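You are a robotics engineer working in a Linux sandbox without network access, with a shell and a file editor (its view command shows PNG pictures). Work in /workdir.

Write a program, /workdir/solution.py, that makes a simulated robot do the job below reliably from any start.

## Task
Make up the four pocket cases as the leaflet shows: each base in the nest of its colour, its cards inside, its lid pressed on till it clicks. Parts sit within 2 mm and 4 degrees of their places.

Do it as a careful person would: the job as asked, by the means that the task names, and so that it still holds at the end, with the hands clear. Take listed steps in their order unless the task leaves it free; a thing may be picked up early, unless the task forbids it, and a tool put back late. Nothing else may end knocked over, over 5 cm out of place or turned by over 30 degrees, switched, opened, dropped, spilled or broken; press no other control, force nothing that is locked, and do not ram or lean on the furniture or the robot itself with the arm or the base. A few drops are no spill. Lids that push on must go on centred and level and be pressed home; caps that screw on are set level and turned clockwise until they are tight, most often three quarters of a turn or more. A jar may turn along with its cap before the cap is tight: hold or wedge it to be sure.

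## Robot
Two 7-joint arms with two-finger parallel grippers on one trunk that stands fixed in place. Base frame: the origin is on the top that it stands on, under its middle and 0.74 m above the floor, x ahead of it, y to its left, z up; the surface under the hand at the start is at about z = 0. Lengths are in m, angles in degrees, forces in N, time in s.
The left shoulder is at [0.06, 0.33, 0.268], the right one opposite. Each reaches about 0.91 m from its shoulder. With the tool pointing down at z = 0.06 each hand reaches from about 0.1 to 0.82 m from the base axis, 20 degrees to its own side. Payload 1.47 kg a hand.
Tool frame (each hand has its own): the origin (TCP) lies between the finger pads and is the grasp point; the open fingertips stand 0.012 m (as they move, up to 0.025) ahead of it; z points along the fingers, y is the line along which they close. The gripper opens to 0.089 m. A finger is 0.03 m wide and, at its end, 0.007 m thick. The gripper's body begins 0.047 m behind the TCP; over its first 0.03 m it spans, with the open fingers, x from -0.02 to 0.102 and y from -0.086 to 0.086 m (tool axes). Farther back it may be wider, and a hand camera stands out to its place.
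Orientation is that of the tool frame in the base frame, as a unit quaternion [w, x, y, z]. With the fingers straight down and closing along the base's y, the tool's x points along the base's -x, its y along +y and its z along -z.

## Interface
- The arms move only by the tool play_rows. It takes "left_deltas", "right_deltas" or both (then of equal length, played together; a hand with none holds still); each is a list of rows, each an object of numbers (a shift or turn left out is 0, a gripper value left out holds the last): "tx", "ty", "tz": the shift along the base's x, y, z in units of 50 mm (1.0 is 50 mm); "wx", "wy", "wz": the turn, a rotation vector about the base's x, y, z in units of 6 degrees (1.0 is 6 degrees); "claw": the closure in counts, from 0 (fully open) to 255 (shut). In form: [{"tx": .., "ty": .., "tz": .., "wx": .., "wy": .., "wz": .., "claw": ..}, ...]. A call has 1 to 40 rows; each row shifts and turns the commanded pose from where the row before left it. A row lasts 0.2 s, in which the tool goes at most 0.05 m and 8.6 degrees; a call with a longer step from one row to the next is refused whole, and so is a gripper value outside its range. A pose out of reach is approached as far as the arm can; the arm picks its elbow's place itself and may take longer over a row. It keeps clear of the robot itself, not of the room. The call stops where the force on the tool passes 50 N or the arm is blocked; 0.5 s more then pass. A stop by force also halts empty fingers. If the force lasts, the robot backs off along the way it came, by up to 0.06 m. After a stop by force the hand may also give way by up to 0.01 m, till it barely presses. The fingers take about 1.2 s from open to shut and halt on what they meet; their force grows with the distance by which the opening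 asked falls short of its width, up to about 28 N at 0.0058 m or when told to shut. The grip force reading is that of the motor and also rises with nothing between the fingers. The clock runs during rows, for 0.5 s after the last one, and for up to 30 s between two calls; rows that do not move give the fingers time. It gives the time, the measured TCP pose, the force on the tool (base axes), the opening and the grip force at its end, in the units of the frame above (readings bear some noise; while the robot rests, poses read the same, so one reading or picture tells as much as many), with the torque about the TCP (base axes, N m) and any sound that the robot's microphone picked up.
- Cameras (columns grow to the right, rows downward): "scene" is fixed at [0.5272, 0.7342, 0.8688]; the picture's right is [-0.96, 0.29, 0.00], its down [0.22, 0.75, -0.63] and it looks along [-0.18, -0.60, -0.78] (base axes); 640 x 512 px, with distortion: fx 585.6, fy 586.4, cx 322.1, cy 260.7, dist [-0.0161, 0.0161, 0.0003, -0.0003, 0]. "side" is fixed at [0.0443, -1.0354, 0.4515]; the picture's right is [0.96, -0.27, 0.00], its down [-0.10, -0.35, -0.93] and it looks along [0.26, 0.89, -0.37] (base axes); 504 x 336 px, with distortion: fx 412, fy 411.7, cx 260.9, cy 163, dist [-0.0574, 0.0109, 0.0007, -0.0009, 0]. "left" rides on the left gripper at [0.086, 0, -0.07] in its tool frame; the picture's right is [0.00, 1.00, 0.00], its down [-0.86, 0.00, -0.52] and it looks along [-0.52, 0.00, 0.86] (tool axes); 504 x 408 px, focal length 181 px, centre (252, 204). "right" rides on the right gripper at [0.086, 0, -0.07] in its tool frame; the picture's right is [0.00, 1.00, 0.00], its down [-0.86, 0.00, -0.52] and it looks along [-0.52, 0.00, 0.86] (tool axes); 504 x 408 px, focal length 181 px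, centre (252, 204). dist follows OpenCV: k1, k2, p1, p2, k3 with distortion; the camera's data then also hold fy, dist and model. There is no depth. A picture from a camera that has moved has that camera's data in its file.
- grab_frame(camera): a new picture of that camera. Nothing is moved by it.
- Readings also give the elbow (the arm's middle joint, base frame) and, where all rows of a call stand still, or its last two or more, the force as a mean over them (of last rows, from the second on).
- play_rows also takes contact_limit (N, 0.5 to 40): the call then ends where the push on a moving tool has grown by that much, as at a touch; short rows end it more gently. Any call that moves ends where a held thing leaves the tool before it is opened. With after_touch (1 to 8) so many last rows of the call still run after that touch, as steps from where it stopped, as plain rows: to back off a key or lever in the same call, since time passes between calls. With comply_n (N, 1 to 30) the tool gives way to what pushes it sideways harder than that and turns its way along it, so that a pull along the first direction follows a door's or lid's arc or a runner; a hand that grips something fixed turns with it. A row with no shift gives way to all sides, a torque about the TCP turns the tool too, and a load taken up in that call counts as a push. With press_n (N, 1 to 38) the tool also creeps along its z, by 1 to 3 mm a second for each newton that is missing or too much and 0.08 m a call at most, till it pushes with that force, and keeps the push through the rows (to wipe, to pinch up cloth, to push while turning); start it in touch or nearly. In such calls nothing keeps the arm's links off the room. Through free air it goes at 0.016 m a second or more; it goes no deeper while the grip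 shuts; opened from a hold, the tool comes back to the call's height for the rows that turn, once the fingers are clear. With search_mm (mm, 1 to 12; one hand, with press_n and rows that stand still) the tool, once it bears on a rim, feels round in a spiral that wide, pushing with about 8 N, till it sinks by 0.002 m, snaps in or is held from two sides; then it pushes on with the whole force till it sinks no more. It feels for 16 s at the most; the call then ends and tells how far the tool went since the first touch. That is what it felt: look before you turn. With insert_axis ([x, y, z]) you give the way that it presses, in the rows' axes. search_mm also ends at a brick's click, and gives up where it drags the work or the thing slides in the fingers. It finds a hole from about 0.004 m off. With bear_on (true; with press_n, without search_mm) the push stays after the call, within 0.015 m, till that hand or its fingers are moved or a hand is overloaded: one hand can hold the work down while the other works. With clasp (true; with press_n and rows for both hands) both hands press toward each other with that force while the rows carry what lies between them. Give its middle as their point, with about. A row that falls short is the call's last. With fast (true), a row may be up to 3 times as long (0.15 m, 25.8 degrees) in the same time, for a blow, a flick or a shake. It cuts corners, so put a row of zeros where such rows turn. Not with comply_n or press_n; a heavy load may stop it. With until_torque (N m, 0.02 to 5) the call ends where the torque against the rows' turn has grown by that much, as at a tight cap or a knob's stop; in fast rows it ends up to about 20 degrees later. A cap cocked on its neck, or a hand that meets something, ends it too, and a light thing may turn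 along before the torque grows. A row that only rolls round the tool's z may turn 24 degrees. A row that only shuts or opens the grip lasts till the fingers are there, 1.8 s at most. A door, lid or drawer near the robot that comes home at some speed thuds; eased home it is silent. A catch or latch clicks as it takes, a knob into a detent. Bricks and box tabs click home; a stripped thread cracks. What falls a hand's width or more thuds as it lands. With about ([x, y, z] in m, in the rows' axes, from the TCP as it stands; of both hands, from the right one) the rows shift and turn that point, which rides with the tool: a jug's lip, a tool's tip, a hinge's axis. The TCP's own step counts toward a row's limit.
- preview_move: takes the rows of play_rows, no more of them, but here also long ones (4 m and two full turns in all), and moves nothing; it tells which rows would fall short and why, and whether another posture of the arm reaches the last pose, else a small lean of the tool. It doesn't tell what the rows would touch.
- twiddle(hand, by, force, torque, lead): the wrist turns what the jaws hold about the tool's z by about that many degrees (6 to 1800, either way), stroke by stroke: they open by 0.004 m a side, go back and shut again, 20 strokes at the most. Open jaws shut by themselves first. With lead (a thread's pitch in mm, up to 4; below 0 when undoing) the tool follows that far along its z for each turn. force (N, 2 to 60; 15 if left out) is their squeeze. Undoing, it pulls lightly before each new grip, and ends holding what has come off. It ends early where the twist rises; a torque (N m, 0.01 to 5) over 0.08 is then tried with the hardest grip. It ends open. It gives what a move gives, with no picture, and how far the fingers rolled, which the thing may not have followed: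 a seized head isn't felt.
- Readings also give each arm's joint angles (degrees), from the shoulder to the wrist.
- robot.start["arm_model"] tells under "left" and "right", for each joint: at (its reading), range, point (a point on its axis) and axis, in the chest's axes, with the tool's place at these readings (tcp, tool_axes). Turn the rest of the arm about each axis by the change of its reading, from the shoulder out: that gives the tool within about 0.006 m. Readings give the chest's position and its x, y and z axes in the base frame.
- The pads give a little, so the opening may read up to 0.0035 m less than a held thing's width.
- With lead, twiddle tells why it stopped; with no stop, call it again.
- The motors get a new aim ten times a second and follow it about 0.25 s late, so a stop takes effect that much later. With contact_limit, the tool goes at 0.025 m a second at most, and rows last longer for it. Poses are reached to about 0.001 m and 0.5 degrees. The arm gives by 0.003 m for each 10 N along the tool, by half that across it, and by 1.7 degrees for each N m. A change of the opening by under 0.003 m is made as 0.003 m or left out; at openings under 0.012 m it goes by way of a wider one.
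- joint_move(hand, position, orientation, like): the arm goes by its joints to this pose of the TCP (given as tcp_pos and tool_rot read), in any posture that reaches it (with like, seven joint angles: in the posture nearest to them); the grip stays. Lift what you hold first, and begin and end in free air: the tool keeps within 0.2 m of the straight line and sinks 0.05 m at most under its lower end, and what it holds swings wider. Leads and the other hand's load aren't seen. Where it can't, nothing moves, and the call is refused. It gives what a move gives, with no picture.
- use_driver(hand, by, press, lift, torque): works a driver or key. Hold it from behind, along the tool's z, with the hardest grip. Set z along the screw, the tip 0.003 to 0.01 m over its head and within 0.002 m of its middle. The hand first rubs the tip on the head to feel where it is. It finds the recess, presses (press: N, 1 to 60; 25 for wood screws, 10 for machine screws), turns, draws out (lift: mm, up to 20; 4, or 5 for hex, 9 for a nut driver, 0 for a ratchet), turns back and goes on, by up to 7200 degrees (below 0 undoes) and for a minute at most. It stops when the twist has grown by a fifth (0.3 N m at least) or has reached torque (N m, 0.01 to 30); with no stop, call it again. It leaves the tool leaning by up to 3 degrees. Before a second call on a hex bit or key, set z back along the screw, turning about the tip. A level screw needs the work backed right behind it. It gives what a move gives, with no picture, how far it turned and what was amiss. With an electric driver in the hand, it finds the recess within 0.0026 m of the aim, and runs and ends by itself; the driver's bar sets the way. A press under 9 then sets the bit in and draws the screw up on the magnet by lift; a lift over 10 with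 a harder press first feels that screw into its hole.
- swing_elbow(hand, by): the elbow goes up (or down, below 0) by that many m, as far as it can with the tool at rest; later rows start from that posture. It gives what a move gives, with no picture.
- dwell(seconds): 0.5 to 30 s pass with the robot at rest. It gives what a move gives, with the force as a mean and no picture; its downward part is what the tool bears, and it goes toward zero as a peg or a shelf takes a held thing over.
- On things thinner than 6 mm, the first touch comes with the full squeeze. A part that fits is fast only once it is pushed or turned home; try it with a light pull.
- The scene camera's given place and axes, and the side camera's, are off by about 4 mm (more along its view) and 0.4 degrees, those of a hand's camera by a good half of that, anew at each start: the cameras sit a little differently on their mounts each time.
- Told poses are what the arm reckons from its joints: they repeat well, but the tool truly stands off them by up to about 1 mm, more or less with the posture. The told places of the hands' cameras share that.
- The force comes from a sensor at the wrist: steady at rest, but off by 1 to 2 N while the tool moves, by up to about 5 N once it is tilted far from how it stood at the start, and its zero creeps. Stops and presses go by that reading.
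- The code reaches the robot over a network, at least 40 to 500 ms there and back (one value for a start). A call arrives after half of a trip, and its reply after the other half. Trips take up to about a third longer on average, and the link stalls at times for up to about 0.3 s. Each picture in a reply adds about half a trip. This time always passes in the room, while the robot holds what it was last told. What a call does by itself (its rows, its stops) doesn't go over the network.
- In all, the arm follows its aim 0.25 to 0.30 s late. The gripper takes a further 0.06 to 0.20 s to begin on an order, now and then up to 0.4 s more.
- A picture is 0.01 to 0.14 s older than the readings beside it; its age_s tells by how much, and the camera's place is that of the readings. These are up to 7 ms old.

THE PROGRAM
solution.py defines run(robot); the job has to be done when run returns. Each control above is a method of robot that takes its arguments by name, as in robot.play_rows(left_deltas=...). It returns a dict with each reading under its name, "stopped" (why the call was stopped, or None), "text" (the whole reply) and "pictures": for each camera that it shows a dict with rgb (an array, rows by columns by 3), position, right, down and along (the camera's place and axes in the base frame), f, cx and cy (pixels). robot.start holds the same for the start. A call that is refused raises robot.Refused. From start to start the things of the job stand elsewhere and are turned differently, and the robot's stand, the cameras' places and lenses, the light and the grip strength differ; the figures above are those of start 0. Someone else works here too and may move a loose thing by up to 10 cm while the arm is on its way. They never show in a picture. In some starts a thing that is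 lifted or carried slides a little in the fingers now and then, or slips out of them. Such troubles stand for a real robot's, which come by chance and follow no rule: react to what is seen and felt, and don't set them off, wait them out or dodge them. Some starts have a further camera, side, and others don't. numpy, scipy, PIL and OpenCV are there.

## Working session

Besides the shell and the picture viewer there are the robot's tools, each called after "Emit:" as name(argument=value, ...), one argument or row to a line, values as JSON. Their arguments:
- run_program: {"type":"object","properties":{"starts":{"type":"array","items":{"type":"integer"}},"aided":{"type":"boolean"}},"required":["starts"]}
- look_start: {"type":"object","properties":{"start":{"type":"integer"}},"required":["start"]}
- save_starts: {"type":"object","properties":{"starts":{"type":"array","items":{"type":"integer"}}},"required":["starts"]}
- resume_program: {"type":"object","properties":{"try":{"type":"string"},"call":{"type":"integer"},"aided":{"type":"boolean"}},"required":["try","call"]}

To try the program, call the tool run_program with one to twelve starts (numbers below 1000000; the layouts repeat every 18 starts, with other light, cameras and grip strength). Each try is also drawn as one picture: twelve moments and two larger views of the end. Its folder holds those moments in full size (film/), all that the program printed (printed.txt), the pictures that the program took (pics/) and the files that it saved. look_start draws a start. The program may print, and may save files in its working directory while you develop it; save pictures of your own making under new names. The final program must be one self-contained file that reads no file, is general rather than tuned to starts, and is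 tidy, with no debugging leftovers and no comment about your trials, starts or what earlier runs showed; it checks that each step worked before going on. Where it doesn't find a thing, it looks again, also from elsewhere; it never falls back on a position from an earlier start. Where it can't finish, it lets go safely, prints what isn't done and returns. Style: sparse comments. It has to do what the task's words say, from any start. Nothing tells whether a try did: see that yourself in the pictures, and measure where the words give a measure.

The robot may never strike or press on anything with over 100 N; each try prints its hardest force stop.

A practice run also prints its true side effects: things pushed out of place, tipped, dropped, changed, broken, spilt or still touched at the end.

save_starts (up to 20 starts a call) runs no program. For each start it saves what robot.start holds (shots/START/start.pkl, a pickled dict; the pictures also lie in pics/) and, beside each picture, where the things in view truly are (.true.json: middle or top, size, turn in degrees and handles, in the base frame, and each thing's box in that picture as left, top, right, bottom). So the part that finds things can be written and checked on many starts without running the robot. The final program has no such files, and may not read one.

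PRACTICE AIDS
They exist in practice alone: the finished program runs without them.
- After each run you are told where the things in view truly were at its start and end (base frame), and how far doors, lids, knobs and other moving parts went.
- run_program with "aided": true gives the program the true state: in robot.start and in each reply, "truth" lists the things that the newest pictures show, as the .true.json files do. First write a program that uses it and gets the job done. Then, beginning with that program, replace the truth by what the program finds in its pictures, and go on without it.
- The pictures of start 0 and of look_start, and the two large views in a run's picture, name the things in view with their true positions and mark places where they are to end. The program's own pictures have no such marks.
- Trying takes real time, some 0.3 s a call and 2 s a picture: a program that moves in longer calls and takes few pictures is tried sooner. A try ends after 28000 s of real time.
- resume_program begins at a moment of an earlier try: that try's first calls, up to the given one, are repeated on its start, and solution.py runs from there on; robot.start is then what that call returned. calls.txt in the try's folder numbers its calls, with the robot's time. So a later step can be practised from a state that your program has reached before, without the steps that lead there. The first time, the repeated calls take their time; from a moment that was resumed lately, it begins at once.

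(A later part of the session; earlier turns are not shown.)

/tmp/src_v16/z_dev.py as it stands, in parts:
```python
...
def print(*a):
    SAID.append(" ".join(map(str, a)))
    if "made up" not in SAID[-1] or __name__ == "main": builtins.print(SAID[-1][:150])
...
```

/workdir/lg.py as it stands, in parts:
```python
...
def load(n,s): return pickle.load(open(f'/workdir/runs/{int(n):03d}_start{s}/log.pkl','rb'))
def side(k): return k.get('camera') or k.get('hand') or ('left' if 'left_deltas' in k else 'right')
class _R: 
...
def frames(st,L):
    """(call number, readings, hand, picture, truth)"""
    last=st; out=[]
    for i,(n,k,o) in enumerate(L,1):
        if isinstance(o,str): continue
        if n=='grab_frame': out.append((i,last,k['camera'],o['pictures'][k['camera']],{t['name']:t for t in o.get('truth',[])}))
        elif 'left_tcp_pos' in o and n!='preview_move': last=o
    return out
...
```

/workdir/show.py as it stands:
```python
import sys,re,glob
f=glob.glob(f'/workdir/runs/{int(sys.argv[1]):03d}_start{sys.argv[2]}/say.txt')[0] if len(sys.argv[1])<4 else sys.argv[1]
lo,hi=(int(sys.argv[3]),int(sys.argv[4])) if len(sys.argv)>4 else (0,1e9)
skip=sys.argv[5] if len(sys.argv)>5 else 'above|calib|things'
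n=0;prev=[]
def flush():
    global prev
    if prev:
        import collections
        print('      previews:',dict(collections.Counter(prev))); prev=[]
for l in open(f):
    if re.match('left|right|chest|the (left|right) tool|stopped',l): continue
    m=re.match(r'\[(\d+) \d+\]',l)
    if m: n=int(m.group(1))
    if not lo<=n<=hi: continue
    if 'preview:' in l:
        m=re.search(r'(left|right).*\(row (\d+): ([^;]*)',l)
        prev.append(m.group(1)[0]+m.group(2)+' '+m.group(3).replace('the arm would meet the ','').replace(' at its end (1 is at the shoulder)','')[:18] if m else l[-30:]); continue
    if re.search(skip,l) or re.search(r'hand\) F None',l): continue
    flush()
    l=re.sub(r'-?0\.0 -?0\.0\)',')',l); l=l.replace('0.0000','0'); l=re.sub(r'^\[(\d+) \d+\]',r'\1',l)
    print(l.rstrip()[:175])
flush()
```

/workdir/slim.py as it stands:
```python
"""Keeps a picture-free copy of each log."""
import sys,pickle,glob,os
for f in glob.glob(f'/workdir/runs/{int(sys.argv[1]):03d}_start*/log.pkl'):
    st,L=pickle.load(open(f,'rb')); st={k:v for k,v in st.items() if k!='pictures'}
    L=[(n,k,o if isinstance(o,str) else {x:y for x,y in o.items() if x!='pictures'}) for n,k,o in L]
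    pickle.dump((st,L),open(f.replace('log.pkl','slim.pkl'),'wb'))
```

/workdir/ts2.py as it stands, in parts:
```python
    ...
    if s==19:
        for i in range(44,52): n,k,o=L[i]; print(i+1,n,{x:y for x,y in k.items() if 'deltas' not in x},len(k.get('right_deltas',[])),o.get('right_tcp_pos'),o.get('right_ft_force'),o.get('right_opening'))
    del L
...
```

Emit:
run_program(
  starts=[39,47,50,53,26,55,56,61,62,67,69,71],
)

```text
start 39: the program ran to its end; ended at 688 s after 398 calls; force stops 0; side effects: none; picture: runs/016_start39/film.png
truly, at the start (base frame, m): red pocket case base middle [0.326, -0.177, 0.009], turned -88.0 degrees; white card pack middle [0.334, 0.583, 0.011], turned 10.0 degrees; blue pocket case base middle [0.274, 0.344, 0.009], turned 23.0 degrees; yellow card pack middle [0.067, -0.204, 0.011], turned 97.0 degrees; green pocket case base middle [0.429, 0.343, 0.009], turned -108.0 degrees; pink card pack middle [0.277, -0.282, 0.011], turned 165.0 degrees; black pocket case base middle [0.432, -0.055, 0.009], turned -80.0 degrees; teal card pack middle [0.176, 0.412, 0.011], turned 10.0 degrees; red pocket case lid middle [0.148, 0.058, 0.013], turned 22.0 degrees; blue pocket case lid middle [0.461, 0.637, 0.013], turned -107.0 degrees; green pocket case lid middle [0.194, 0.656, 0.013], turned 15.0 degrees; black pocket case lid middle [0.458, -0.196, 0.013], turned 118.0 degrees; leaflet middle [0.64, 0.071, 0.133], turned -92.0 degrees
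truly, at the end (base frame, m): red pocket case base middle [0.417, 0.202, 0.018], turned -90.0 degrees; white card pack middle [0.418, 0.202, 0.025], turned -90.0 degrees; blue pocket case base middle [0.417, 0.098, 0.018], turned -90.0 degrees; yellow card pack middle [0.418, 0.098, 0.025], turned -90.0 degrees; green pocket case base middle [0.293, 0.202, 0.018], turned -90.0 degrees; black pocket case base middle [0.293, 0.098, 0.018], turned -90.0 degrees; teal card pack middle [0.294, 0.099, 0.025], turned -90.0 degrees; red pocket case lid middle [0.417, 0.202, 0.027], turned 90.0 degrees; blue pocket case lid middle [0.417, 0.098, 0.027], turned -90.0 degrees; green pocket case lid middle [0.293, 0.202, 0.027], turned -90.0 degrees; black pocket case lid middle [0.293, 0.098, 0.027], turned 90.0 degrees
black base: it has shifted in the fingers
white card pack: it slipped out of the fingers
yellow card pack: it slipped out of the fingers
blue lid: it has shifted in the fingers

start 47: the program ran to its end; ended at 621 s after 434 calls; force stops 0; side effects: none; picture: runs/016_start47/film.png
truly, at the start (base frame, m): red pocket case base middle [0.112, -0.009, 0.009], turned -176.0 degrees; white card pack middle [0.45, 0.399, 0.011], turned 75.0 degrees; blue pocket case base middle [0.187, 0.248, 0.009], turned 171.0 degrees; yellow card pack middle [0.319, -0.259, 0.011], turned -103.0 degrees; green pocket case base middle [0.36, 0.229, 0.009], turned 75.0 degrees; pink card pack middle [0.036, -0.204, 0.011], turned 57.0 degrees; black pocket case base middle [0.309, -0.156, 0.009], turned -180.0 degrees; teal card pack middle [0.188, 0.372, 0.011], turned -114.0 degrees; red pocket case lid middle [0.205, -0.367, 0.013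], turned 25.0 degrees; blue pocket case lid middle [0.421, 0.537, 0.013], turned -22.0 degrees; green pocket case lid middle [0.234, 0.511, 0.013], turned -173.0 degrees; black pocket case lid middle [0.341, -0.424, 0.013], turned -6.0 degrees; leaflet middle [0.59, 0.071, 0.133], turned -86.0 degrees
truly, at the end (base frame, m): red pocket case base middle [0.367, 0.103, 0.018], turned -90.0 degrees; white card pack middle [0.367, 0.103, 0.025], turned -90.0 degrees; blue pocket case base middle [0.367, -0.002, 0.018], turned 90.0 degrees; yellow card pack middle [0.368, -0.002, 0.025], turned -90.0 degrees; green pocket case base middle [0.243, 0.102, 0.018], turned 90.0 degrees; pink card pack middle [0.243, 0.101, 0.025], turned -90.0 degrees; black pocket case base middle [0.243, -0.002, 0.018], turned -90.0 degrees; teal card pack middle [0.244, -0.002, 0.025], turned -90.0 degrees; red pocket case lid middle [0.367, 0.103, 0.027], turned 90.0 degrees; blue pocket case lid middle [0.367, -0.002, 0.027], turned -90.0 degrees; green pocket case lid middle [0.243, 0.102, 0.027], turned 90.0 degrees; black pocket case lid middle [0.243, -0.002, 0.027], turned 90.0 degrees
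red base: it slipped out of the fingers
red base: it slipped out of the fingers
red base: it slipped out of the fingers
red lid: neither hand can take it as it lies

start 50: the program ran to its end; ended at 676 s after 400 calls; force stops 0; side effects: none; picture: runs/016_start50/film.png
truly, at the start (base frame, m): red pocket case base middle [0.201, -0.324, 0.009], turned -27.0 degrees; white card pack middle [0.459, 0.193, 0.011], turned -53.0 degrees; blue pocket case base middle [0.258, 0.064, 0.009], turned 97.0 degrees; yellow card pack middle [0.481, -0.436, 0.011], turned -22.0 degrees; green pocket case base middle [0.392, 0.071, 0.009], turned 112.0 degrees; pink card pack middle [0.145, -0.462, 0.011], turned -156.0 degrees; black pocket case base middle [0.326, -0.374, 0.009], turned -145.0 degrees; teal card pack middle [0.095, 0.035, 0.011], turned -174.0 degrees; red pocket case lid middle [0.283, -0.54, 0.013], turned 135.0 degrees; blue pocket case lid middle [0.393, 0.34, 0.013], turned -41.0 degrees; green pocket case lid middle [0.225, 0.237, 0.013], turned -18.0 degrees; black pocket case lid middle [0.581, -0.544, 0.013], turned -98.0 degrees; leaflet middle [0.62, -0.136, 0.133], turned -100.0 degrees
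truly, at the end (base frame, m): red pocket case base middle [0.418, -0.097, 0.018], turned -90.0 degrees; white card pack middle [0.417, -0.098, 0.025], turned -90.0 degrees; blue pocket case base middle [0.418, -0.201, 0.018], turned 90.0 degrees; yellow card pack middle [0.418, -0.202, 0.025], turned -90.0 degrees; green pocket case base middle [0.294, -0.097, 0.018], turned 90.0 degrees; pink card pack middle [0.293, -0.097, 0.025], turned -90.0 degrees; black pocket case base middle [0.294, -0.201, 0.018], turned -90.0 degrees; teal card pack middle [0.293, -0.201, 0.025], turned -90.0 degrees; red pocket case lid middle [0.418, -0.097, 0.027], turned -90.0 degrees; blue pocket case lid middle [0.418, -0.201, 0.027], turned -90.0 degrees; green pocket case lid middle [0.294, -0.097, 0.027], turned -90.0 degrees; black pocket case lid middle [0.294, -0.201, 0.027], turned -90.0 degrees
yellow card pack: it didn't go in
black lid: it didn't go in
blue lid: it has shifted in the fingers
blue lid: it slipped out of the fingers

start 53: the program ran to its end; ended at 628 s after 406 calls; force stops 0; side effects: none; picture: runs/016_start53/film.png
truly, at the start (base frame, m): red pocket case base middle [0.224, -0.436, 0.009], turned 179.0 degrees; white card pack middle [0.268, 0.25, 0.011], turned -103.0 degrees; blue pocket case base middle [0.099, -0.181, 0.009], turned 133.0 degrees; yellow card pack middle [0.308, -0.577, 0.011], turned 37.0 degrees; green pocket case base middle [0.385, -0.049, 0.009], turned -136.0 degrees; pink card pack middle [0.103, -0.469, 0.011], turned -134.0 degrees; black pocket case base middle [0.41, -0.475, 0.009], turned -92.0 degrees; teal card pack middle [0.126, 0.031, 0.011], turned 145.0 degrees; red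 pocket case lid middle [0.239, -0.73, 0.013], turned -16.0 degrees; blue pocket case lid middle [0.422, 0.243, 0.013], turned 19.0 degrees; green pocket case lid middle [0.252, 0.147, 0.013], turned -89.0 degrees; black pocket case lid middle [0.485, -0.582, 0.013], turned 114.0 degrees; leaflet middle [0.627, -0.139, 0.133], turned -97.0 degrees
truly, at the end (base frame, m): red pocket case base middle [0.417, -0.198, 0.018], turned -90.0 degrees; white card pack middle [0.418, -0.198, 0.025], turned -90.0 degrees; blue pocket case base middle [0.417, -0.302, 0.018], turned -90.0 degrees; yellow card pack middle [0.418, -0.302, 0.025], turned -90.0 degrees; green pocket case base middle [0.293, -0.198, 0.018], turned -90.0 degrees; pink card pack middle [0.294, -0.198, 0.025], turned -90.0 degrees; black pocket case base middle [0.293, -0.302, 0.018], turned -90.0 degrees; teal card pack middle [0.293, -0.302, 0.025], turned -90.0 degrees; red pocket case lid middle [0.417, -0.198, 0.027], turned 90.0 degrees; blue pocket case lid middle [0.417, -0.302, 0.027], turned -90.0 degrees; green pocket case lid middle [0.293, -0.198, 0.027], turned -90.0 degrees; black pocket case lid middle [0.293, -0.302, 0.027], turned 90.0 degrees; green card pocket middle [0.248, 1.078, 0.025], turned -10.0 degrees
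pink card pack: it didn't go in
pink card pack: it slipped out of the fingers
yellow card pack: the fingers met something
teal card pack: it has shifted in the fingers
teal card pack: it slipped out of the fingers
red lid: it has shifted in the fingers

start 26: the program ran to its end; ended at 484 s after 445 calls; force stops 0; side effects: none; picture: runs/016_start26/film.png
truly, at the start (base frame, m): red pocket case base middle [0.12, -0.096, 0.009], turned 96.0 degrees; white card pack middle [0.433, 0.445, 0.011], turned 169.0 degrees; blue pocket case base middle [0.215, 0.34, 0.009], turned 41.0 degrees; yellow card pack middle [0.356, -0.223, 0.011], turned 35.0 degrees; green pocket case base middle [0.362, 0.295, 0.009], turned -87.0 degrees; pink card pack middle [0.163, -0.198, 0.011], turned -98.0 degrees; black pocket case base middle [0.286, -0.088, 0.009], turned 18.0 degrees; teal card pack middle [0.019, 0.459, 0.011], turned -1.0 degrees; red pocket case lid middle [0.227, -0.338, 0.013], turned -133.0 degrees; blue pocket case lid middle [0.409, 0.554, 0.013], turned -91.0 degrees; green pocket case lid middle [0.21, 0.529, 0.013], turned 9.0 degrees; black pocket case lid middle [0.385, -0.392, 0.013], turned -37.0 degrees; leaflet middle [0.588, 0.078, 0.133], turned -95.0 degrees
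truly, at the end (base frame, m): red pocket case base middle [0.367, 0.152, 0.018], turned 90.0 degrees; white card pack middle [0.367, 0.152, 0.026], turned -90.0 degrees; blue pocket case base middle [0.367, 0.048, 0.018], turned -90.0 degrees; yellow card pack middle [0.356, -0.223, 0.011], turned 35.0 degrees; green pocket case base middle [0.243, 0.152, 0.018], turned -90.0 degrees; pink card pack middle [0.162, -0.198, 0.011], turned -98.0 degrees; black pocket case base middle [0.243, 0.048, 0.018], turned 90.0 degrees; teal card pack middle [0.243, 0.048, 0.026], turned -90.0 degrees; red pocket case lid middle [0.227, -0.338, 0.013], turned -133.0 degrees; blue pocket case lid middle [0.409, 0.554, 0.013], turned -91.0 degrees; green pocket case lid middle [0.21, 0.529, 0.013], turned 9.0 degrees; black pocket case lid middle [0.385, -0.392, 0.013], turned -37.0 degrees
pink card pack: there is no way there for the left arm
pink card pack: there is no clear place to put it down
pink card pack: there is no clear place to put it down
pink card pack: there is no clear place to put it down
pink card pack: there is no clear place to put it down
pink card pack: there is no clear place to put it down
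pink card pack: there is no clear place to put it down
pink card pack: there is no clear place to put it down
pink card pack: there is no clear place to put it down
pink card pack: there is no clear place to put it down
pink card pack: there is no clear place to put it down
pink card pack: there is no clear place to put it down
While letting go: there is no clear place to put it down
While letting go: there is no clear place to put it down
Stopped: the left arm didn't get there
The red case still lacks its lid.
The blue case still lacks its card pack, lid.
The green case still lacks its card pack, lid.
The black case still lacks its lid.

start 55: the program ran to its end; ended at 563 s after 306 calls; force stops 0; side effects: none; picture: runs/016_start55/film.png
truly, at the start (base frame, m): red pocket case base middle [0.27, -0.186, 0.009], turned -88.0 degrees; white card pack middle [0.576, 0.298, 0.011], turned -142.0 degrees; blue pocket case base middle [0.144, 0.209, 0.009], turned -138.0 degrees; yellow card pack middle [0.398, -0.279, 0.011], turned -71.0 degrees; green pocket case base middle [0.437, 0.221, 0.009], turned -171.0 degrees; pink card pack middle [0.131, -0.194, 0.011], turned -146.0 degrees; black pocket case base middle [0.401, -0.13, 0.009], turned -101.0 degrees; teal card pack middle [0.312, 0.256, 0.011], turned -168.0 degrees; red pocket case lid middle [0.202, -0.418, 0.013], turned 136.0 degrees; blue pocket case lid middle [0.403, 0.417, 0.013], turned -161.0 degrees; green pocket case lid middle [0.132, 0.458, 0.013], turned 36.0 degrees; black pocket case lid middle [0.405, -0.444, 0.013], turned -43.0 degrees; leaflet middle [0.633, -0.04, 0.133], turned -86.0 degrees
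truly, at the end (base frame, m): red pocket case base middle [0.417, 0.102, 0.018], turned -90.0 degrees; white card pack middle [0.417, 0.102, 0.025], turned -90.0 degrees; blue pocket case base middle [0.417, -0.002, 0.018], turned -90.0 degrees; yellow card pack middle [0.417, -0.002, 0.025], turned -90.0 degrees; green pocket case base middle [0.293, 0.102, 0.018], turned 90.0 degrees; pink card pack middle [0.294, 0.102, 0.025], turned -90.0 degrees; black pocket case base middle [0.293, -0.001, 0.018], turned -90.0 degrees; teal card pack middle [0.294, -0.002, 0.025], turned -90.0 degrees; red pocket case lid middle [0.417, 0.102, 0.027], turned -90.0 degrees; blue pocket case lid middle [0.417, -0.002, 0.027], turned 90.0 degrees; green pocket case lid middle [0.293, 0.102, 0.027], turned -90.0 degrees; black pocket case lid middle [0.293, -0.001, 0.027], turned 90.0 degrees

start 56: the program ran to its end; ended at 609 s after 331 calls; force stops 0; side effects: none; picture: runs/016_start56/film.png
truly, at the start (base frame, m): red pocket case base middle [0.114, -0.072, 0.009], turned -3.0 degrees; white card pack middle [0.372, 0.347, 0.011], turned -94.0 degrees; blue pocket case base middle [0.215, 0.229, 0.009], turned 88.0 degrees; yellow card pack middle [0.311, -0.297, 0.011], turned -111.0 degrees; green pocket case base middle [0.42, 0.225, 0.009], turned -122.0 degrees; pink card pack middle [0.215, -0.184, 0.011], turned 99.0 degrees; black pocket case base middle [0.407, -0.174, 0.009], turned -36.0 degrees; teal card pack middle [0.268, 0.352, 0.011], turned -159.0 degrees; red pocket case lid middle [0.22, -0.427, 0.013], turned -26.0 degrees; blue pocket case lid middle [0.346, 0.495, 0.013], turned 136.0 degrees; green pocket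 case lid middle [0.109, 0.448, 0.013], turned 122.0 degrees; black pocket case lid middle [0.374, -0.469, 0.013], turned 103.0 degrees; leaflet middle [0.609, 0.06, 0.133], turned -90.0 degrees
truly, at the end (base frame, m): red pocket case base middle [0.367, 0.102, 0.018], turned -90.0 degrees; white card pack middle [0.367, 0.102, 0.025], turned -90.0 degrees; blue pocket case base middle [0.367, -0.002, 0.018], turned 90.0 degrees; green pocket case base middle [0.243, 0.102, 0.018], turned -90.0 degrees; black pocket case base middle [0.243, -0.002, 0.018], turned 90.0 degrees; teal card pack middle [0.244, -0.002, 0.025], turned -90.0 degrees; red pocket case lid middle [0.367, 0.102, 0.027], turned 90.0 degrees; blue pocket case lid middle [0.367, -0.002, 0.027], turned 90.0 degrees; green pocket case lid middle [0.243, 0.102, 0.027], turned 90.0 degrees; black pocket case lid middle [0.243, -0.002, 0.027], turned -90.0 degrees
black lid: it didn't go in

start 61: the program ran to its end; ended at 493 s after 300 calls; force stops 0; side effects: none; picture: runs/016_start61/film.png
truly, at the start (base frame, m): red pocket case base middle [0.136, -0.009, 0.009], turned -155.0 degrees; white card pack middle [0.484, 0.509, 0.011], turned -71.0 degrees; blue pocket case base middle [0.26, 0.392, 0.009], turned 150.0 degrees; yellow card pack middle [0.358, -0.048, 0.011], turned -135.0 degrees; green pocket case base middle [0.403, 0.415, 0.009], turned -97.0 degrees; pink card pack middle [0.253, -0.101, 0.011], turned -23.0 degrees; black pocket case base middle [0.371, -0.173, 0.009], turned 4.0 degrees; teal card pack middle [0.118, 0.441, 0.011], turned -100.0 degrees; red pocket case lid middle [0.06, -0.14, 0.013], turned 124.0 degrees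; blue pocket case lid middle [0.266, 0.519, 0.013], turned -108.0 degrees; green pocket case lid middle [0.16, 0.66, 0.013], turned -90.0 degrees; black pocket case lid middle [0.097, 0.12, 0.013], turned 161.0 degrees; leaflet middle [0.589, 0.215, 0.133], turned -94.0 degrees
truly, at the end (base frame, m): red pocket case base middle [0.367, 0.252, 0.018], turned -90.0 degrees; white card pack middle [0.368, 0.252, 0.025], turned -90.0 degrees; blue pocket case base middle [0.367, 0.148, 0.018], turned 90.0 degrees; yellow card pack middle [0.367, 0.148, 0.025], turned -90.0 degrees; green pocket case base middle [0.243, 0.252, 0.018], turned -90.0 degrees; pink card pack middle [0.243, 0.252, 0.025], turned -90.0 degrees; black pocket case base middle [0.243, 0.149, 0.018], turned 90.0 degrees; teal card pack middle [0.243, 0.148, 0.025], turned -90.0 degrees; red pocket case lid middle [0.367, 0.252, 0.027], turned -90.0 degrees; blue pocket case lid middle [0.367, 0.148, 0.027], turned -90.0 degrees; green pocket case lid middle [0.243, 0.252, 0.027], turned 90.0 degrees; black pocket case lid middle [0.243, 0.149, 0.027], turned 90.0 degrees

start 62: the program ran to its end; ended at 541 s after 328 calls; force stops 0; side effects: none; picture: runs/016_start62/film.png
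truly, at the start (base frame, m): red pocket case base middle [0.12, -0.096, 0.009], turned 96.0 degrees; white card pack middle [0.433, 0.445, 0.011], turned 169.0 degrees; blue pocket case base middle [0.215, 0.34, 0.009], turned 41.0 degrees; yellow card pack middle [0.356, -0.223, 0.011], turned 35.0 degrees; green pocket case base middle [0.362, 0.295, 0.009], turned -87.0 degrees; pink card pack middle [0.163, -0.198, 0.011], turned -98.0 degrees; black pocket case base middle [0.286, -0.088, 0.009], turned 18.0 degrees; teal card pack middle [0.019, 0.459, 0.011], turned -1.0 degrees; red pocket case lid middle [0.227, -0.338, 0.013], turned -133.0 degrees; blue pocket case lid middle [0.409, 0.554, 0.013], turned -91.0 degrees; green pocket case lid middle [0.21, 0.529, 0.013], turned 9.0 degrees; black pocket case lid middle [0.385, -0.392, 0.013], turned -37.0 degrees; leaflet middle [0.588, 0.078, 0.133], turned -95.0 degrees
truly, at the end (base frame, m): red pocket case base middle [0.367, 0.153, 0.018], turned 90.0 degrees; white card pack middle [0.368, 0.153, 0.025], turned -90.0 degrees; blue pocket case base middle [0.367, 0.048, 0.018], turned -90.0 degrees; yellow card pack middle [0.367, 0.049, 0.025], turned -90.0 degrees; green pocket case base middle [0.243, 0.152, 0.018], turned -90.0 degrees; pink card pack middle [0.244, 0.152, 0.025], turned -90.0 degrees; black pocket case base middle [0.243, 0.048, 0.018], turned 90.0 degrees; teal card pack middle [0.243, 0.048, 0.025], turned -90.0 degrees; red pocket case lid middle [0.367, 0.153, 0.027], turned -90.0 degrees; blue pocket case lid middle [0.367, 0.048, 0.027], turned -90.0 degrees; green pocket case lid middle [0.243, 0.152, 0.027], turned -90.0 degrees; black pocket case lid middle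 [0.243, 0.048, 0.027], turned 90.0 degrees

start 67: the program ran to its end; ended at 649 s after 436 calls; force stops 0; side effects: none; picture: runs/016_start67/film.png
truly, at the start (base frame, m): red pocket case base middle [0.472, -0.391, 0.009], turned 121.0 degrees; white card pack middle [0.289, 0.125, 0.011], turned 112.0 degrees; blue pocket case base middle [0.191, -0.186, 0.009], turned 124.0 degrees; yellow card pack middle [0.769, -0.263, 0.011], turned 138.0 degrees; green pocket case base middle [0.327, 0.003, 0.009], turned 149.0 degrees; pink card pack middle [0.371, -0.501, 0.011], turned -134.0 degrees; black pocket case base middle [0.61, -0.333, 0.009], turned 61.0 degrees; teal card pack middle [0.18, 0.023, 0.011], turned -24.0 degrees; red pocket case lid middle [0.516, -0.55, 0.013], turned 163.0 degrees; blue pocket case lid middle [0.163, 0.194, 0.013], turned -1.0 degrees; green pocket case lid middle [0.0, 0.125, 0.013], turned 131.0 degrees; black pocket case lid middle [0.724, -0.466, 0.013], turned 40.0 degrees; leaflet middle [0.616, 0.0, 0.133], turned -41.0 degrees
truly, at the end (base frame, m): red pocket case base middle [0.435, -0.128, 0.018], turned 135.0 degrees; white card pack middle [0.435, -0.128, 0.025], turned -45.0 degrees; blue pocket case base middle [0.509, -0.202, 0.018], turned 135.0 degrees; yellow card pack middle [0.509, -0.201, 0.025], turned -45.0 degrees; green pocket case base middle [0.348, -0.215, 0.018], turned 135.0 degrees; pink card pack middle [0.347, -0.215, 0.025], turned -45.0 degrees; black pocket case base middle [0.421, -0.289, 0.018], turned 135.0 degrees; teal card pack middle [0.421, -0.289, 0.025], turned -45.0 degrees; red pocket case lid middle [0.435, -0.128, 0.027],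 turned 135.0 degrees; blue pocket case lid middle [0.509, -0.202, 0.027], turned -45.0 degrees; green pocket case lid middle [0.348, -0.215, 0.027], turned 135.0 degrees; black pocket case lid middle [0.421, -0.289, 0.027], turned 135.0 degrees; leaflet middle [0.616, 0.0, 0.133], turned -41.0 degrees
blue base: it slipped out of the fingers
red base: it slipped out of the fingers
black base: it slipped out of the fingers
yellow card pack: it has shifted in the fingers
red lid: it slipped out of the fingers
black lid: it has shifted in the fingers

start 69: the program ran to its end; ended at 613 s after 334 calls; force stops 0; side effects: none; picture: runs/016_start69/film.png
truly, at the start (base frame, m): red pocket case base middle [0.096, -0.217, 0.009], turned -78.0 degrees; white card pack middle [0.406, 0.257, 0.011], turned -82.0 degrees; blue pocket case base middle [0.169, 0.087, 0.009], turned -90.0 degrees; yellow card pack middle [0.457, -0.26, 0.011], turned 2.0 degrees; green pocket case base middle [0.411, 0.144, 0.009], turned 29.0 degrees; pink card pack middle [0.252, -0.384, 0.011], turned -178.0 degrees; black pocket case base middle [0.232, -0.245, 0.009], turned -169.0 degrees; teal card pack middle [0.193, 0.24, 0.011], turned -78.0 degrees; red pocket case lid middle [0.174, -0.548, 0.013], turned 104.0 degrees; blue pocket case lid middle [0.443, 0.407, 0.013], turned 26.0 degrees; green pocket case lid middle [0.187, 0.383, 0.013], turned 31.0 degrees; black pocket case lid middle [0.53, -0.462, 0.013], turned 173.0 degrees; leaflet middle [0.646, -0.092, 0.133], turned -87.0 degrees
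truly, at the end (base frame, m): red pocket case base middle [0.417, 0.003, 0.018], turned -90.0 degrees; white card pack middle [0.418, 0.002, 0.025], turned -90.0 degrees; blue pocket case base middle [0.418, -0.102, 0.018], turned -90.0 degrees; yellow card pack middle [0.417, -0.102, 0.025], turned -90.0 degrees; green pocket case base middle [0.293, 0.002, 0.018], turned 90.0 degrees; pink card pack middle [0.293, 0.002, 0.025], turned -90.0 degrees; black pocket case base middle [0.294, -0.101, 0.018], turned -90.0 degrees; teal card pack middle [0.293, -0.101, 0.025], turned -90.0 degrees; red pocket case lid middle [0.417, 0.003, 0.027], turned -90.0 degrees; blue pocket case lid middle [0.418, -0.102, 0.027], turned -90.0 degrees; green pocket case lid middle [0.293, 0.002, 0.027], turned -90.0 degrees; black pocket case lid middle [0.294, -0.101, 0.027], turned -90.0 degrees
blue lid: it slipped out of the fingers

start 71: the program ran to its end; ended at 490 s after 310 calls; force stops 0; side effects: none; picture: runs/016_start71/film.png
truly, at the start (base frame, m): red pocket case base middle [0.224, -0.436, 0.009], turned 179.0 degrees; white card pack middle [0.268, 0.25, 0.011], turned -103.0 degrees; blue pocket case base middle [0.099, -0.181, 0.009], turned 133.0 degrees; yellow card pack middle [0.308, -0.577, 0.011], turned 37.0 degrees; green pocket case base middle [0.385, -0.049, 0.009], turned -136.0 degrees; pink card pack middle [0.103, -0.469, 0.011], turned -134.0 degrees; black pocket case base middle [0.41, -0.475, 0.009], turned -92.0 degrees; teal card pack middle [0.126, 0.031, 0.011], turned 145.0 degrees; red pocket case lid middle [0.239, -0.73, 0.013], turned -16.0 degrees; blue pocket case lid middle [0.422, 0.243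, 0.013], turned 19.0 degrees; green pocket case lid middle [0.252, 0.147, 0.013], turned -89.0 degrees; black pocket case lid middle [0.485, -0.582, 0.013], turned 114.0 degrees; leaflet middle [0.627, -0.139, 0.133], turned -97.0 degrees
truly, at the end (base frame, m): red pocket case base middle [0.417, -0.198, 0.018], turned -90.0 degrees; white card pack middle [0.418, -0.198, 0.025], turned -90.0 degrees; blue pocket case base middle [0.417, -0.302, 0.018], turned -90.0 degrees; yellow card pack middle [0.417, -0.302, 0.025], turned -90.0 degrees; green pocket case base middle [0.293, -0.198, 0.018], turned -90.0 degrees; pink card pack middle [0.293, -0.199, 0.025], turned -90.0 degrees; black pocket case base middle [0.293, -0.302, 0.018], turned -90.0 degrees; teal card pack middle [0.293, -0.302, 0.025], turned -90.0 degrees; red pocket case lid middle [0.417, -0.198, 0.027], turned 90.0 degrees; blue pocket case lid middle [0.417, -0.302, 0.027], turned -90.0 degrees; green pocket case lid middle [0.293, -0.198, 0.027], turned -90.0 degrees; black pocket case lid middle [0.293, -0.302, 0.027], turned 90.0 degrees; green card pocket middle [0.248, 1.078, 0.025], turned -10.0 degrees
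```

```bash
cd /workdir; python3 slim.py 16 >/dev/null 2>&1; grep -n "pink card pack" runs/016_start26/say.txt | head -3; python3 show.py 16 26 100 200 | tail -60
```

```text
95:pink card pack: there is no way there for the left arm
114:pink card pack: there is no clear place to put it down
133:pink card pack: there is no clear place to put it down
100 plan left (0.1200 -0.0956 -0.0002 | -173.5 ) grip (0.0 0.0 29.3 | 0.0 ) 0.075 turn 180 ev -3.9 w 3.2 [-81.97   0.43 268.42]
106   in hand 0.0549 (-0.1 0.1 -0.6 | 0.1 0.1 0.0) sup 0.71 sc 0.60
108   hover jig (0.0 0.1 -0.2 | 0.0 ) sup 0.92 part sup 0.55
110   down [0. 0.] (-0.7 0.2 -0.5 | -0.2 0.0 0.2)
113 == base black
114 plan left (0.3034 -0.0673 -0 | -73.1 ) grip (0.0 0.0 29.3 | 180.0 ) 0.075 turn 0 ev -0.3 w 0.8 [-58.51   0.47 165.4 ]
117 plan left (0.2866 -0.0896 -0 | -72.5 ) grip (0.0 0.0 29.3 | 180.0 ) 0.075 turn 0 ev -4.2 w 3.5 [-61.63   0.48 169.14]
123   in hand 0.0549 (-0.7 0.0 -0.2 | 0.1 -0.2 -0.0) sup 0.52 sc 0.53
125   hover jig (-0.2 0.1 -0.1 | -0.0 ) sup 0.94 part sup 0.55
127   down [0. 0.] (-0.3 0.3 2.7 | 0.2 0.1 -0.1)
128   down [1.2 0. ] (0.5 0.3 3.1 | 0.2 )
129   down [-1.2  0. ] (-2.0 0.4 3.9 | 0.2 0.1 0.0)
130   down [0.6 1. ] (0.3 1.7 4.0 | 0.2 )
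131   down [-0.6 -1. ] (-1.4 -0.7 3.4 | 0.2 0.1 0.0)
132   down [-0.6  1. ] (-1.1 1.4 3.8 | 0.2 )
133   down [ 0.6 -1. ] (0.0 -0.4 -0.6 | 0.2 )
136 == card pack black
137 plan left (0.0184 0.4588 -0 | 90.3 ) grip (16.8 -0.0 29.7 | 180.0 -15.0 0.0) 0.066 turn None ev 0.0 w 1.0 [101.35   0.21 168.96]
142 plan left (0.0188 0.4590 0.0002 | 88.8 ) grip (32.6 -3.9 31.1 | -20.0 3) 0.08 turn None ev 0.0 w 4.6 [ 88.35   0.28 340.48]
150 == card pack black
155   set down (0.2696 0.4201 0.0018 | 120.1 0.1 0.0)
161 plan left (0.2741 0.4123 0.0002 | 120.4 ) grip (0.0 0.0 37.1 | 0.0 ) 0.066 turn 0 ev 0.0 w 4.7 [21.02  0.23 99.35]
168   in hand 0.0499 (0.5 0.2 -0.3 | -0.0 -0.0 -0.2) sup 0.87 sc 0.69
170   hover jig (0.2 0.2 -0.6 | -0.0 ) sup 0.87 part sup 0.88
172   down [0. 0.] (0.3 0.0 -0.0 | 0.1 -0.0 -0.1)
175 == card pack red
176 plan left (0.4323 0.4456 0.0001 | -100.9 ) grip (0.0 0.0 37.1 | 180.0 ) 0.066 turn 0 ev 0.0 w 2.6 [17.24  0.39 61.88]
184   in hand 0.0499 (-0.4 -0.3 -0.4 | -0.0 ) sup 0.83 sc 0.77
186   hover jig (-0.1 -0.4 -0.1 | 0.1 ) sup 0.91 part sup 0.84
188   down [0. 0.] (-0.3 0.2 0.3 | -0.1 )
191 == card pack green
      previews: {'l9 other arm': 1}
193 plan left (0.1627 -0.1987 0.0002 | -8.2 ) grip (11.0 0.0 37.1 | 180.0 ) 0.066 turn 0 ev 0.0 w 4.6 [-77.91   0.54 249.73]
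```

View /workdir/runs/016_start26/film.png

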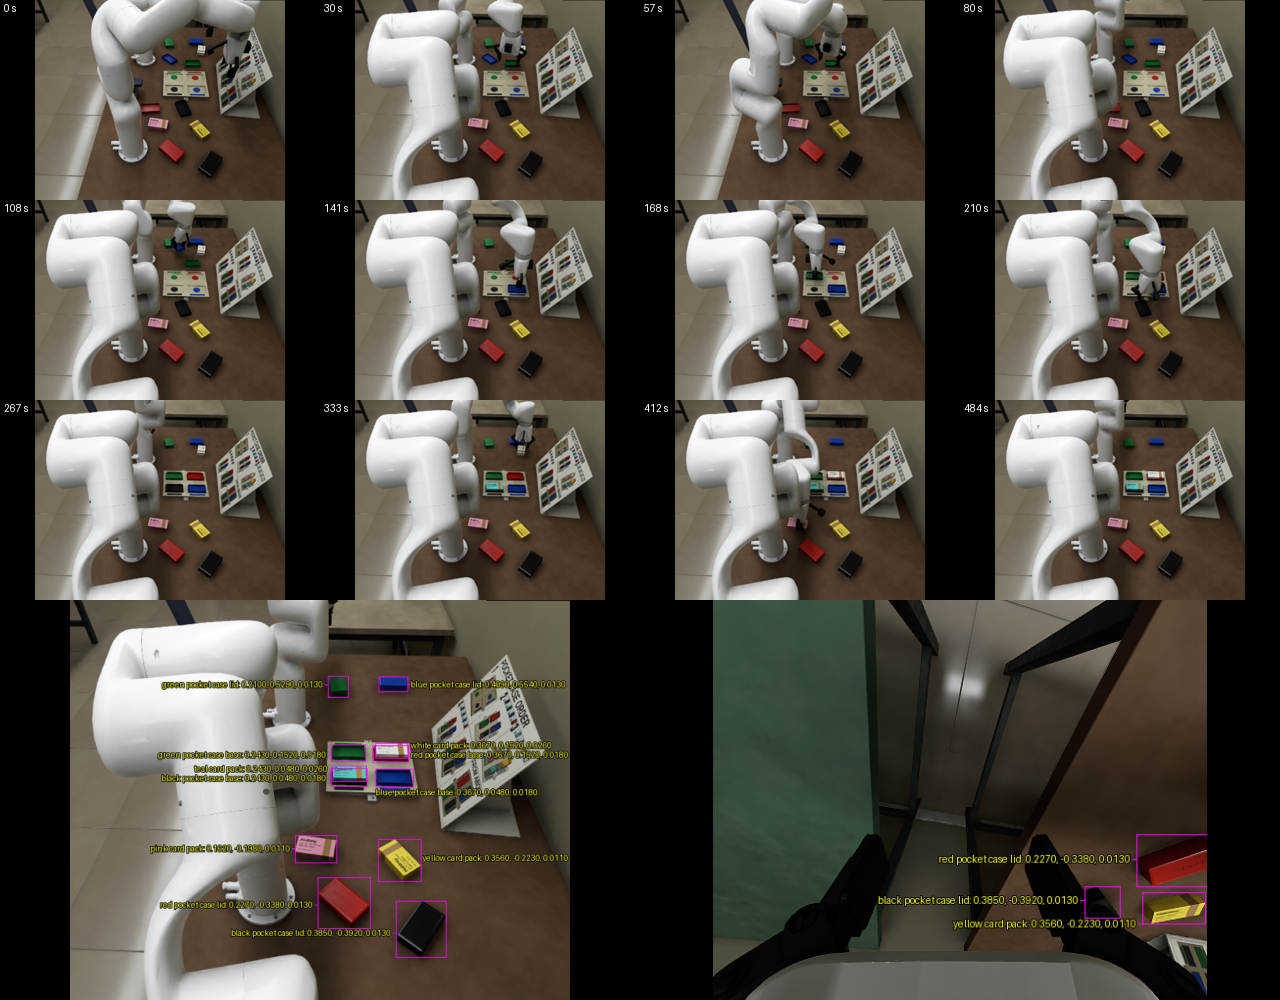

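```bash
cd /workdir; python3 show.py 16 26 190 260 | head -40; cat lg.py; python3 - <<'E'
from lg import *
s,L=load(16,26)
for i in list(range(188,212))+list(range(len(L)-8,len(L))):
    n,k,o=L[i]
    rows=k.get('left_deltas') or k.get('right_deltas') or []
    t=o if isinstance(o,str) else o.get('text','')
    extra='' if isinstance(o,str) else (o.get('left_tcp_pos'),o.get('left_joint angles'),o.get('stopped'))
    print(i,n,[x for x in k if 'deltas' in x],len(rows),extra, t[:260].replace('\n',' ') if n=='preview_move' or 'reach' in t else '')
E
```

```text
191 == card pack green
      previews: {'l9 other arm': 1}
193 plan left (0.1627 -0.1987 0.0002 | -8.2 ) grip (11.0 0.0 37.1 | 180.0 ) 0.066 turn 0 ev 0.0 w 4.6 [-77.91   0.54 249.73]
202   in hand 0.0499 (-1.9 -0.3 -0.3 | 0.1 -0.1 -0.1) sup 0.83 sc 0.67
      previews: {'l2 other arm': 12}
pink card pack: there is no way there for the left arm
217 == card pack green
      previews: {'l2 other arm': 17}
pink card pack: there is no clear place to put it down
234 == card pack green
      previews: {'l2 other arm': 17}
pink card pack: there is no clear place to put it down
251 == card pack green
      previews: {'l2 other arm': 9}
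from dev import *
def load(n,s): return pickle.load(open(f'/workdir/runs/{int(n):03d}_start{s}/log.pkl','rb'))
def side(k): return k.get('camera') or k.get('hand') or ('left' if 'left_deltas' in k else 'right')
class _R: 
    def __init__(s,st): s.start=st
def frames(st,L):
    """(call number, readings, hand, picture, truth)"""
    last=st; out=[]
    for i,(n,k,o) in enumerate(L,1):
        if isinstance(o,str): continue
        if n=='grab_frame': out.append((i,last,k['camera'],o['pictures'][k['camera']],{t['name']:t for t in o.get('truth',[])}))
        elif 'left_tcp_pos' in o and n!='preview_move': last=o
    return out
def heldname(d,h,th):
    if not .045<d[h+'_opening']<.0615: return None
    c=[(np.linalg.norm(np.subtract(t['centre'],d[h+'_tcp_pos'])),n) for n,t in th.items()]
    return min(c)[1] if c and min(c)[0]<.05 else None
def slim(n,s): return pickle.load(open(f'/workdir/runs/{int(n):03d}_start{s}/slim.pkl','rb'))
def starts(n): return sorted(int(f.split('start')[-1]) for f in glob.glob(f'/workdir/runs/{int(n):03d}_start*'))
def rowposes(T,rows):
    P=[]
    for row in rows:
        T=T.copy(); T[:3,3]+=np.array([row.get(x,0) for x in('tx','ty','tz')])*.05
        T[:3,:3]=Rotation.from_rotvec(np.array([row.get(x,0) for x in('wx','wy','wz')])*6,degrees=True).as_matrix()@T[:3,:3]; P.append(T)
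    return np.array(P)
def stance(h,T):
    wr=T[:2,3]+WRIST*T[:2,2]-SHOULDERS[h]; b=np.degrees(np.arctan2(wr[1],wr[0])); return np.array([b,np.linalg.norm(wr),T[2,3],(heading(T)-b)%360,np.degrees(np.arcsin(-T[2,0]))])
188 play_rows ['left_deltas'] 1 ([0.3675, 0.1517, 0.0522], [21.9, -1.2, 8.2, 152.4, 0.4, 28.7, 30.0], None) 
189 play_rows ['left_deltas'] 2 ([0.367, 0.1515, 0.0971], [22.1, -9.0, 8.3, 150.8, 2.1, 38.1, 28.7], None) 
190 grab_frame [] 0 (None, None, None) 
191 preview_move ['left_deltas'] 20 (None, None, None) left hand would fall short: row 9 (row 9: the arm would meet the other arm; short by 0.005 m and 0.0 degrees; another posture of the arm reaches the last pose)
192 preview_move ['left_deltas'] 20 (None, None, None) every row is in reach
193 play_rows ['left_deltas'] 12 ([0.1763, -0.1986, 0.0819], [54.7, 26.1, 24.8, 110.6, -14.6, 46.2, 79.5], None) 
194 swing_elbow [] 0 ([0.1762, -0.1987, 0.0819], [54.8, 26.1, 24.8, 110.6, -14.6, 46.2, 79.5], None) time_s: 357.8 left_tcp_pos: [0.1762, -0.1987, 0.0819] left_tool_rot: [0.003, 0.998, -0.07, -0.001] left_ft_force: [0.1, -0.7, -0.4] left_moment: [0.1, 0.0, 0.01] left_opening: 0.0663 left_grasp_force: 0.1 left_joint angles: [54.8, 26.1, 24.8, 110.6, -14.6, 46.
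195 joint_move [] 0  
196 grab_frame [] 0 (None, None, None) 
197 preview_move ['left_deltas'] 1 (None, None, None) every row is in reach
198 play_rows ['left_deltas'] 2 ([0.1756, -0.1992, 0.045], [56.2, 30.4, 23.0, 110.8, -17.0, 42.3, 81.2], None) 
199 play_rows ['left_deltas'] 4 ([0.1759, -0.1987, 0.0371], [56.5, 31.3, 22.6, 111.0, -17.5, 41.3, 81.5], None) 
200 play_rows ['left_deltas'] 1 ([0.1758, -0.1987, 0.0374], [56.5, 31.2, 22.6, 111.0, -17.5, 41.3, 81.5], None) 
201 grab_frame [] 0 (None, None, None) 
202 play_rows ['left_deltas'] 14 ([0.1755, -0.1987, 0.0823], [55.1, 26.2, 24.6, 110.2, -14.5, 46.7, 79.5], None) time_s: 366.5 left_tcp_pos: [0.1755, -0.1987, 0.0823] left_tool_rot: [-0.001, 0.998, -0.07, -0.001] left_ft_force: [0.6, -0.9, -1.5] left_moment: [0.13, 0.08, 0.01] left_opening: 0.0499 left_grasp_force: 27.3 left_joint angles: [55.1, 26.2, 24.6, 110.2, -14.5,
203 play_rows ['left_deltas'] 3 ([0.1747, -0.2, 0.0373], [56.8, 31.4, 22.5, 110.7, -17.3, 41.4, 81.5], None) 
204 swing_elbow [] 0 ([0.1743, -0.1999, 0.0373], [72.6, 29.3, 5.6, 111.2, -4.0, 39.9, 72.6], None) time_s: 369.4 left_tcp_pos: [0.1743, -0.1999, 0.0373] left_tool_rot: [-0.001, 0.998, -0.069, -0.002] left_ft_force: [0.1, -0.8, -0.8] left_moment: [0.11, 0.09, 0.02] left_opening: 0.0499 left_grasp_force: 27.6 left_joint angles: [72.6, 29.3, 5.6, 111.2, -4.0, 
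205 preview_move ['left_deltas'] 14 (None, None, None) left hand would fall short: row 2 (row 2: the arm would meet the other arm; short by 0.013 m and 0.0 degrees; another posture of the arm reaches the last pose)
206 preview_move ['left_deltas'] 17 (None, None, None) left hand would fall short: row 2 (row 2: the arm would meet the other arm; short by 0.013 m and 0.0 degrees; another posture of the arm reaches the last pose)
207 preview_move ['left_deltas'] 14 (None, None, None) left hand would fall short: row 2 (row 2: the arm would meet the other arm; short by 0.028 m and 0.0 degrees; another posture of the arm reaches the last pose)
208 preview_move ['left_deltas'] 17 (None, None, None) left hand would fall short: row 2 (row 2: the arm would meet the other arm; short by 0.028 m and 0.0 degrees; another posture of the arm reaches the last pose)
209 preview_move ['left_deltas'] 16 (None, None, None) left hand would fall short: row 2, 3 (row 2: the arm would meet the other arm; short by 0.03 m and 0.0 degrees; another posture of the arm reaches the last pose)
210 preview_move ['left_deltas'] 19 (None, None, None) left hand would fall short: row 2, 3 (row 2: the arm would meet the other arm; short by 0.03 m and 0.0 degrees; another posture of the arm reaches the last pose)
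211 preview_move ['left_deltas'] 20 (None, None, None) left hand would fall short: row 2, 3, 4, 5 (row 2: the arm would meet the other arm; short by 0.033 m and 0.0 degrees; another posture of the arm reaches the last pose)
437 preview_move ['left_deltas'] 5 (None, None, None) left hand would fall short: row 2 (row 2: the arm would meet the other arm; short by 0.013 m and 0.0 degrees; no clear posture reaches the last pose from here; it does with the tool turned by [-2.0, -15.0, 0.0] degrees about the base axes)
438 play_rows ['left_deltas'] 7 ([0.1745, -0.1999, 0.0372], [72.5, 29.3, 5.6, 111.1, -4.1, 40.0, 72.6], "stopped in row 2 (left hand): the force on the tool changed by as much as was asked; the commanded pose now lies on the row's line, as far along as the tool got") 
439 play_rows ['left_deltas'] 1 ([0.1744, -0.1999, 0.0372], [72.5, 29.3, 5.6, 111.1, -4.1, 40.0, 72.6], None) 
440 play_rows ['left_deltas'] 2 ([0.1748, -0.1999, 0.0767], [72.1, 24.8, 6.2, 110.7, -3.6, 44.6, 72.3], None) time_s: 471.9 left_tcp_pos: [0.1748, -0.1999, 0.0767] left_tool_rot: [0.001, 0.998, -0.07, 0.0] left_ft_force: [0.1, -0.6, -0.2] left_moment: [0.11, 0.01, 0.01] left_opening: 0.0624 left_grasp_force: 0.0 left_joint angles: [72.1, 24.8, 6.2, 110.7, -3.6, 44.6, 
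441 play_rows ['left_deltas'] 2 ([0.1739, -0.2003, 0.0364], [72.4, 29.4, 5.8, 111.0, -4.5, 40.0, 73.0], None) 
442 play_rows ['left_deltas'] 31 ([0.1482, 0.741, 0.1516], [-10.2, -8.6, -66.6, 134.0, -10.4, 50.0, 78.0], None) 
443 swing_elbow [] 0 ([0.1483, 0.7408, 0.1515], [-10.3, -8.6, -66.6, 134.1, -10.4, 50.0, 78.0], None) time_s: 481.7 left_tcp_pos: [0.1483, 0.7408, 0.1515] left_tool_rot: [0.0, 0.277, 0.961, -0.001] left_ft_force: [0.0, -0.8, -0.3] left_moment: [0.13, 0.0, 0.01] left_opening: 0.0624 left_grasp_force: 0.0 left_joint angles: [-10.3, -8.6, -66.6, 134.1, -10.4, 50.
444 joint_move [] 0 ([0.147, 0.7405, 0.1498], [-75.5, -3.4, -2.6, 134.5, 0.0, 49.0, 69.8], None) 
```

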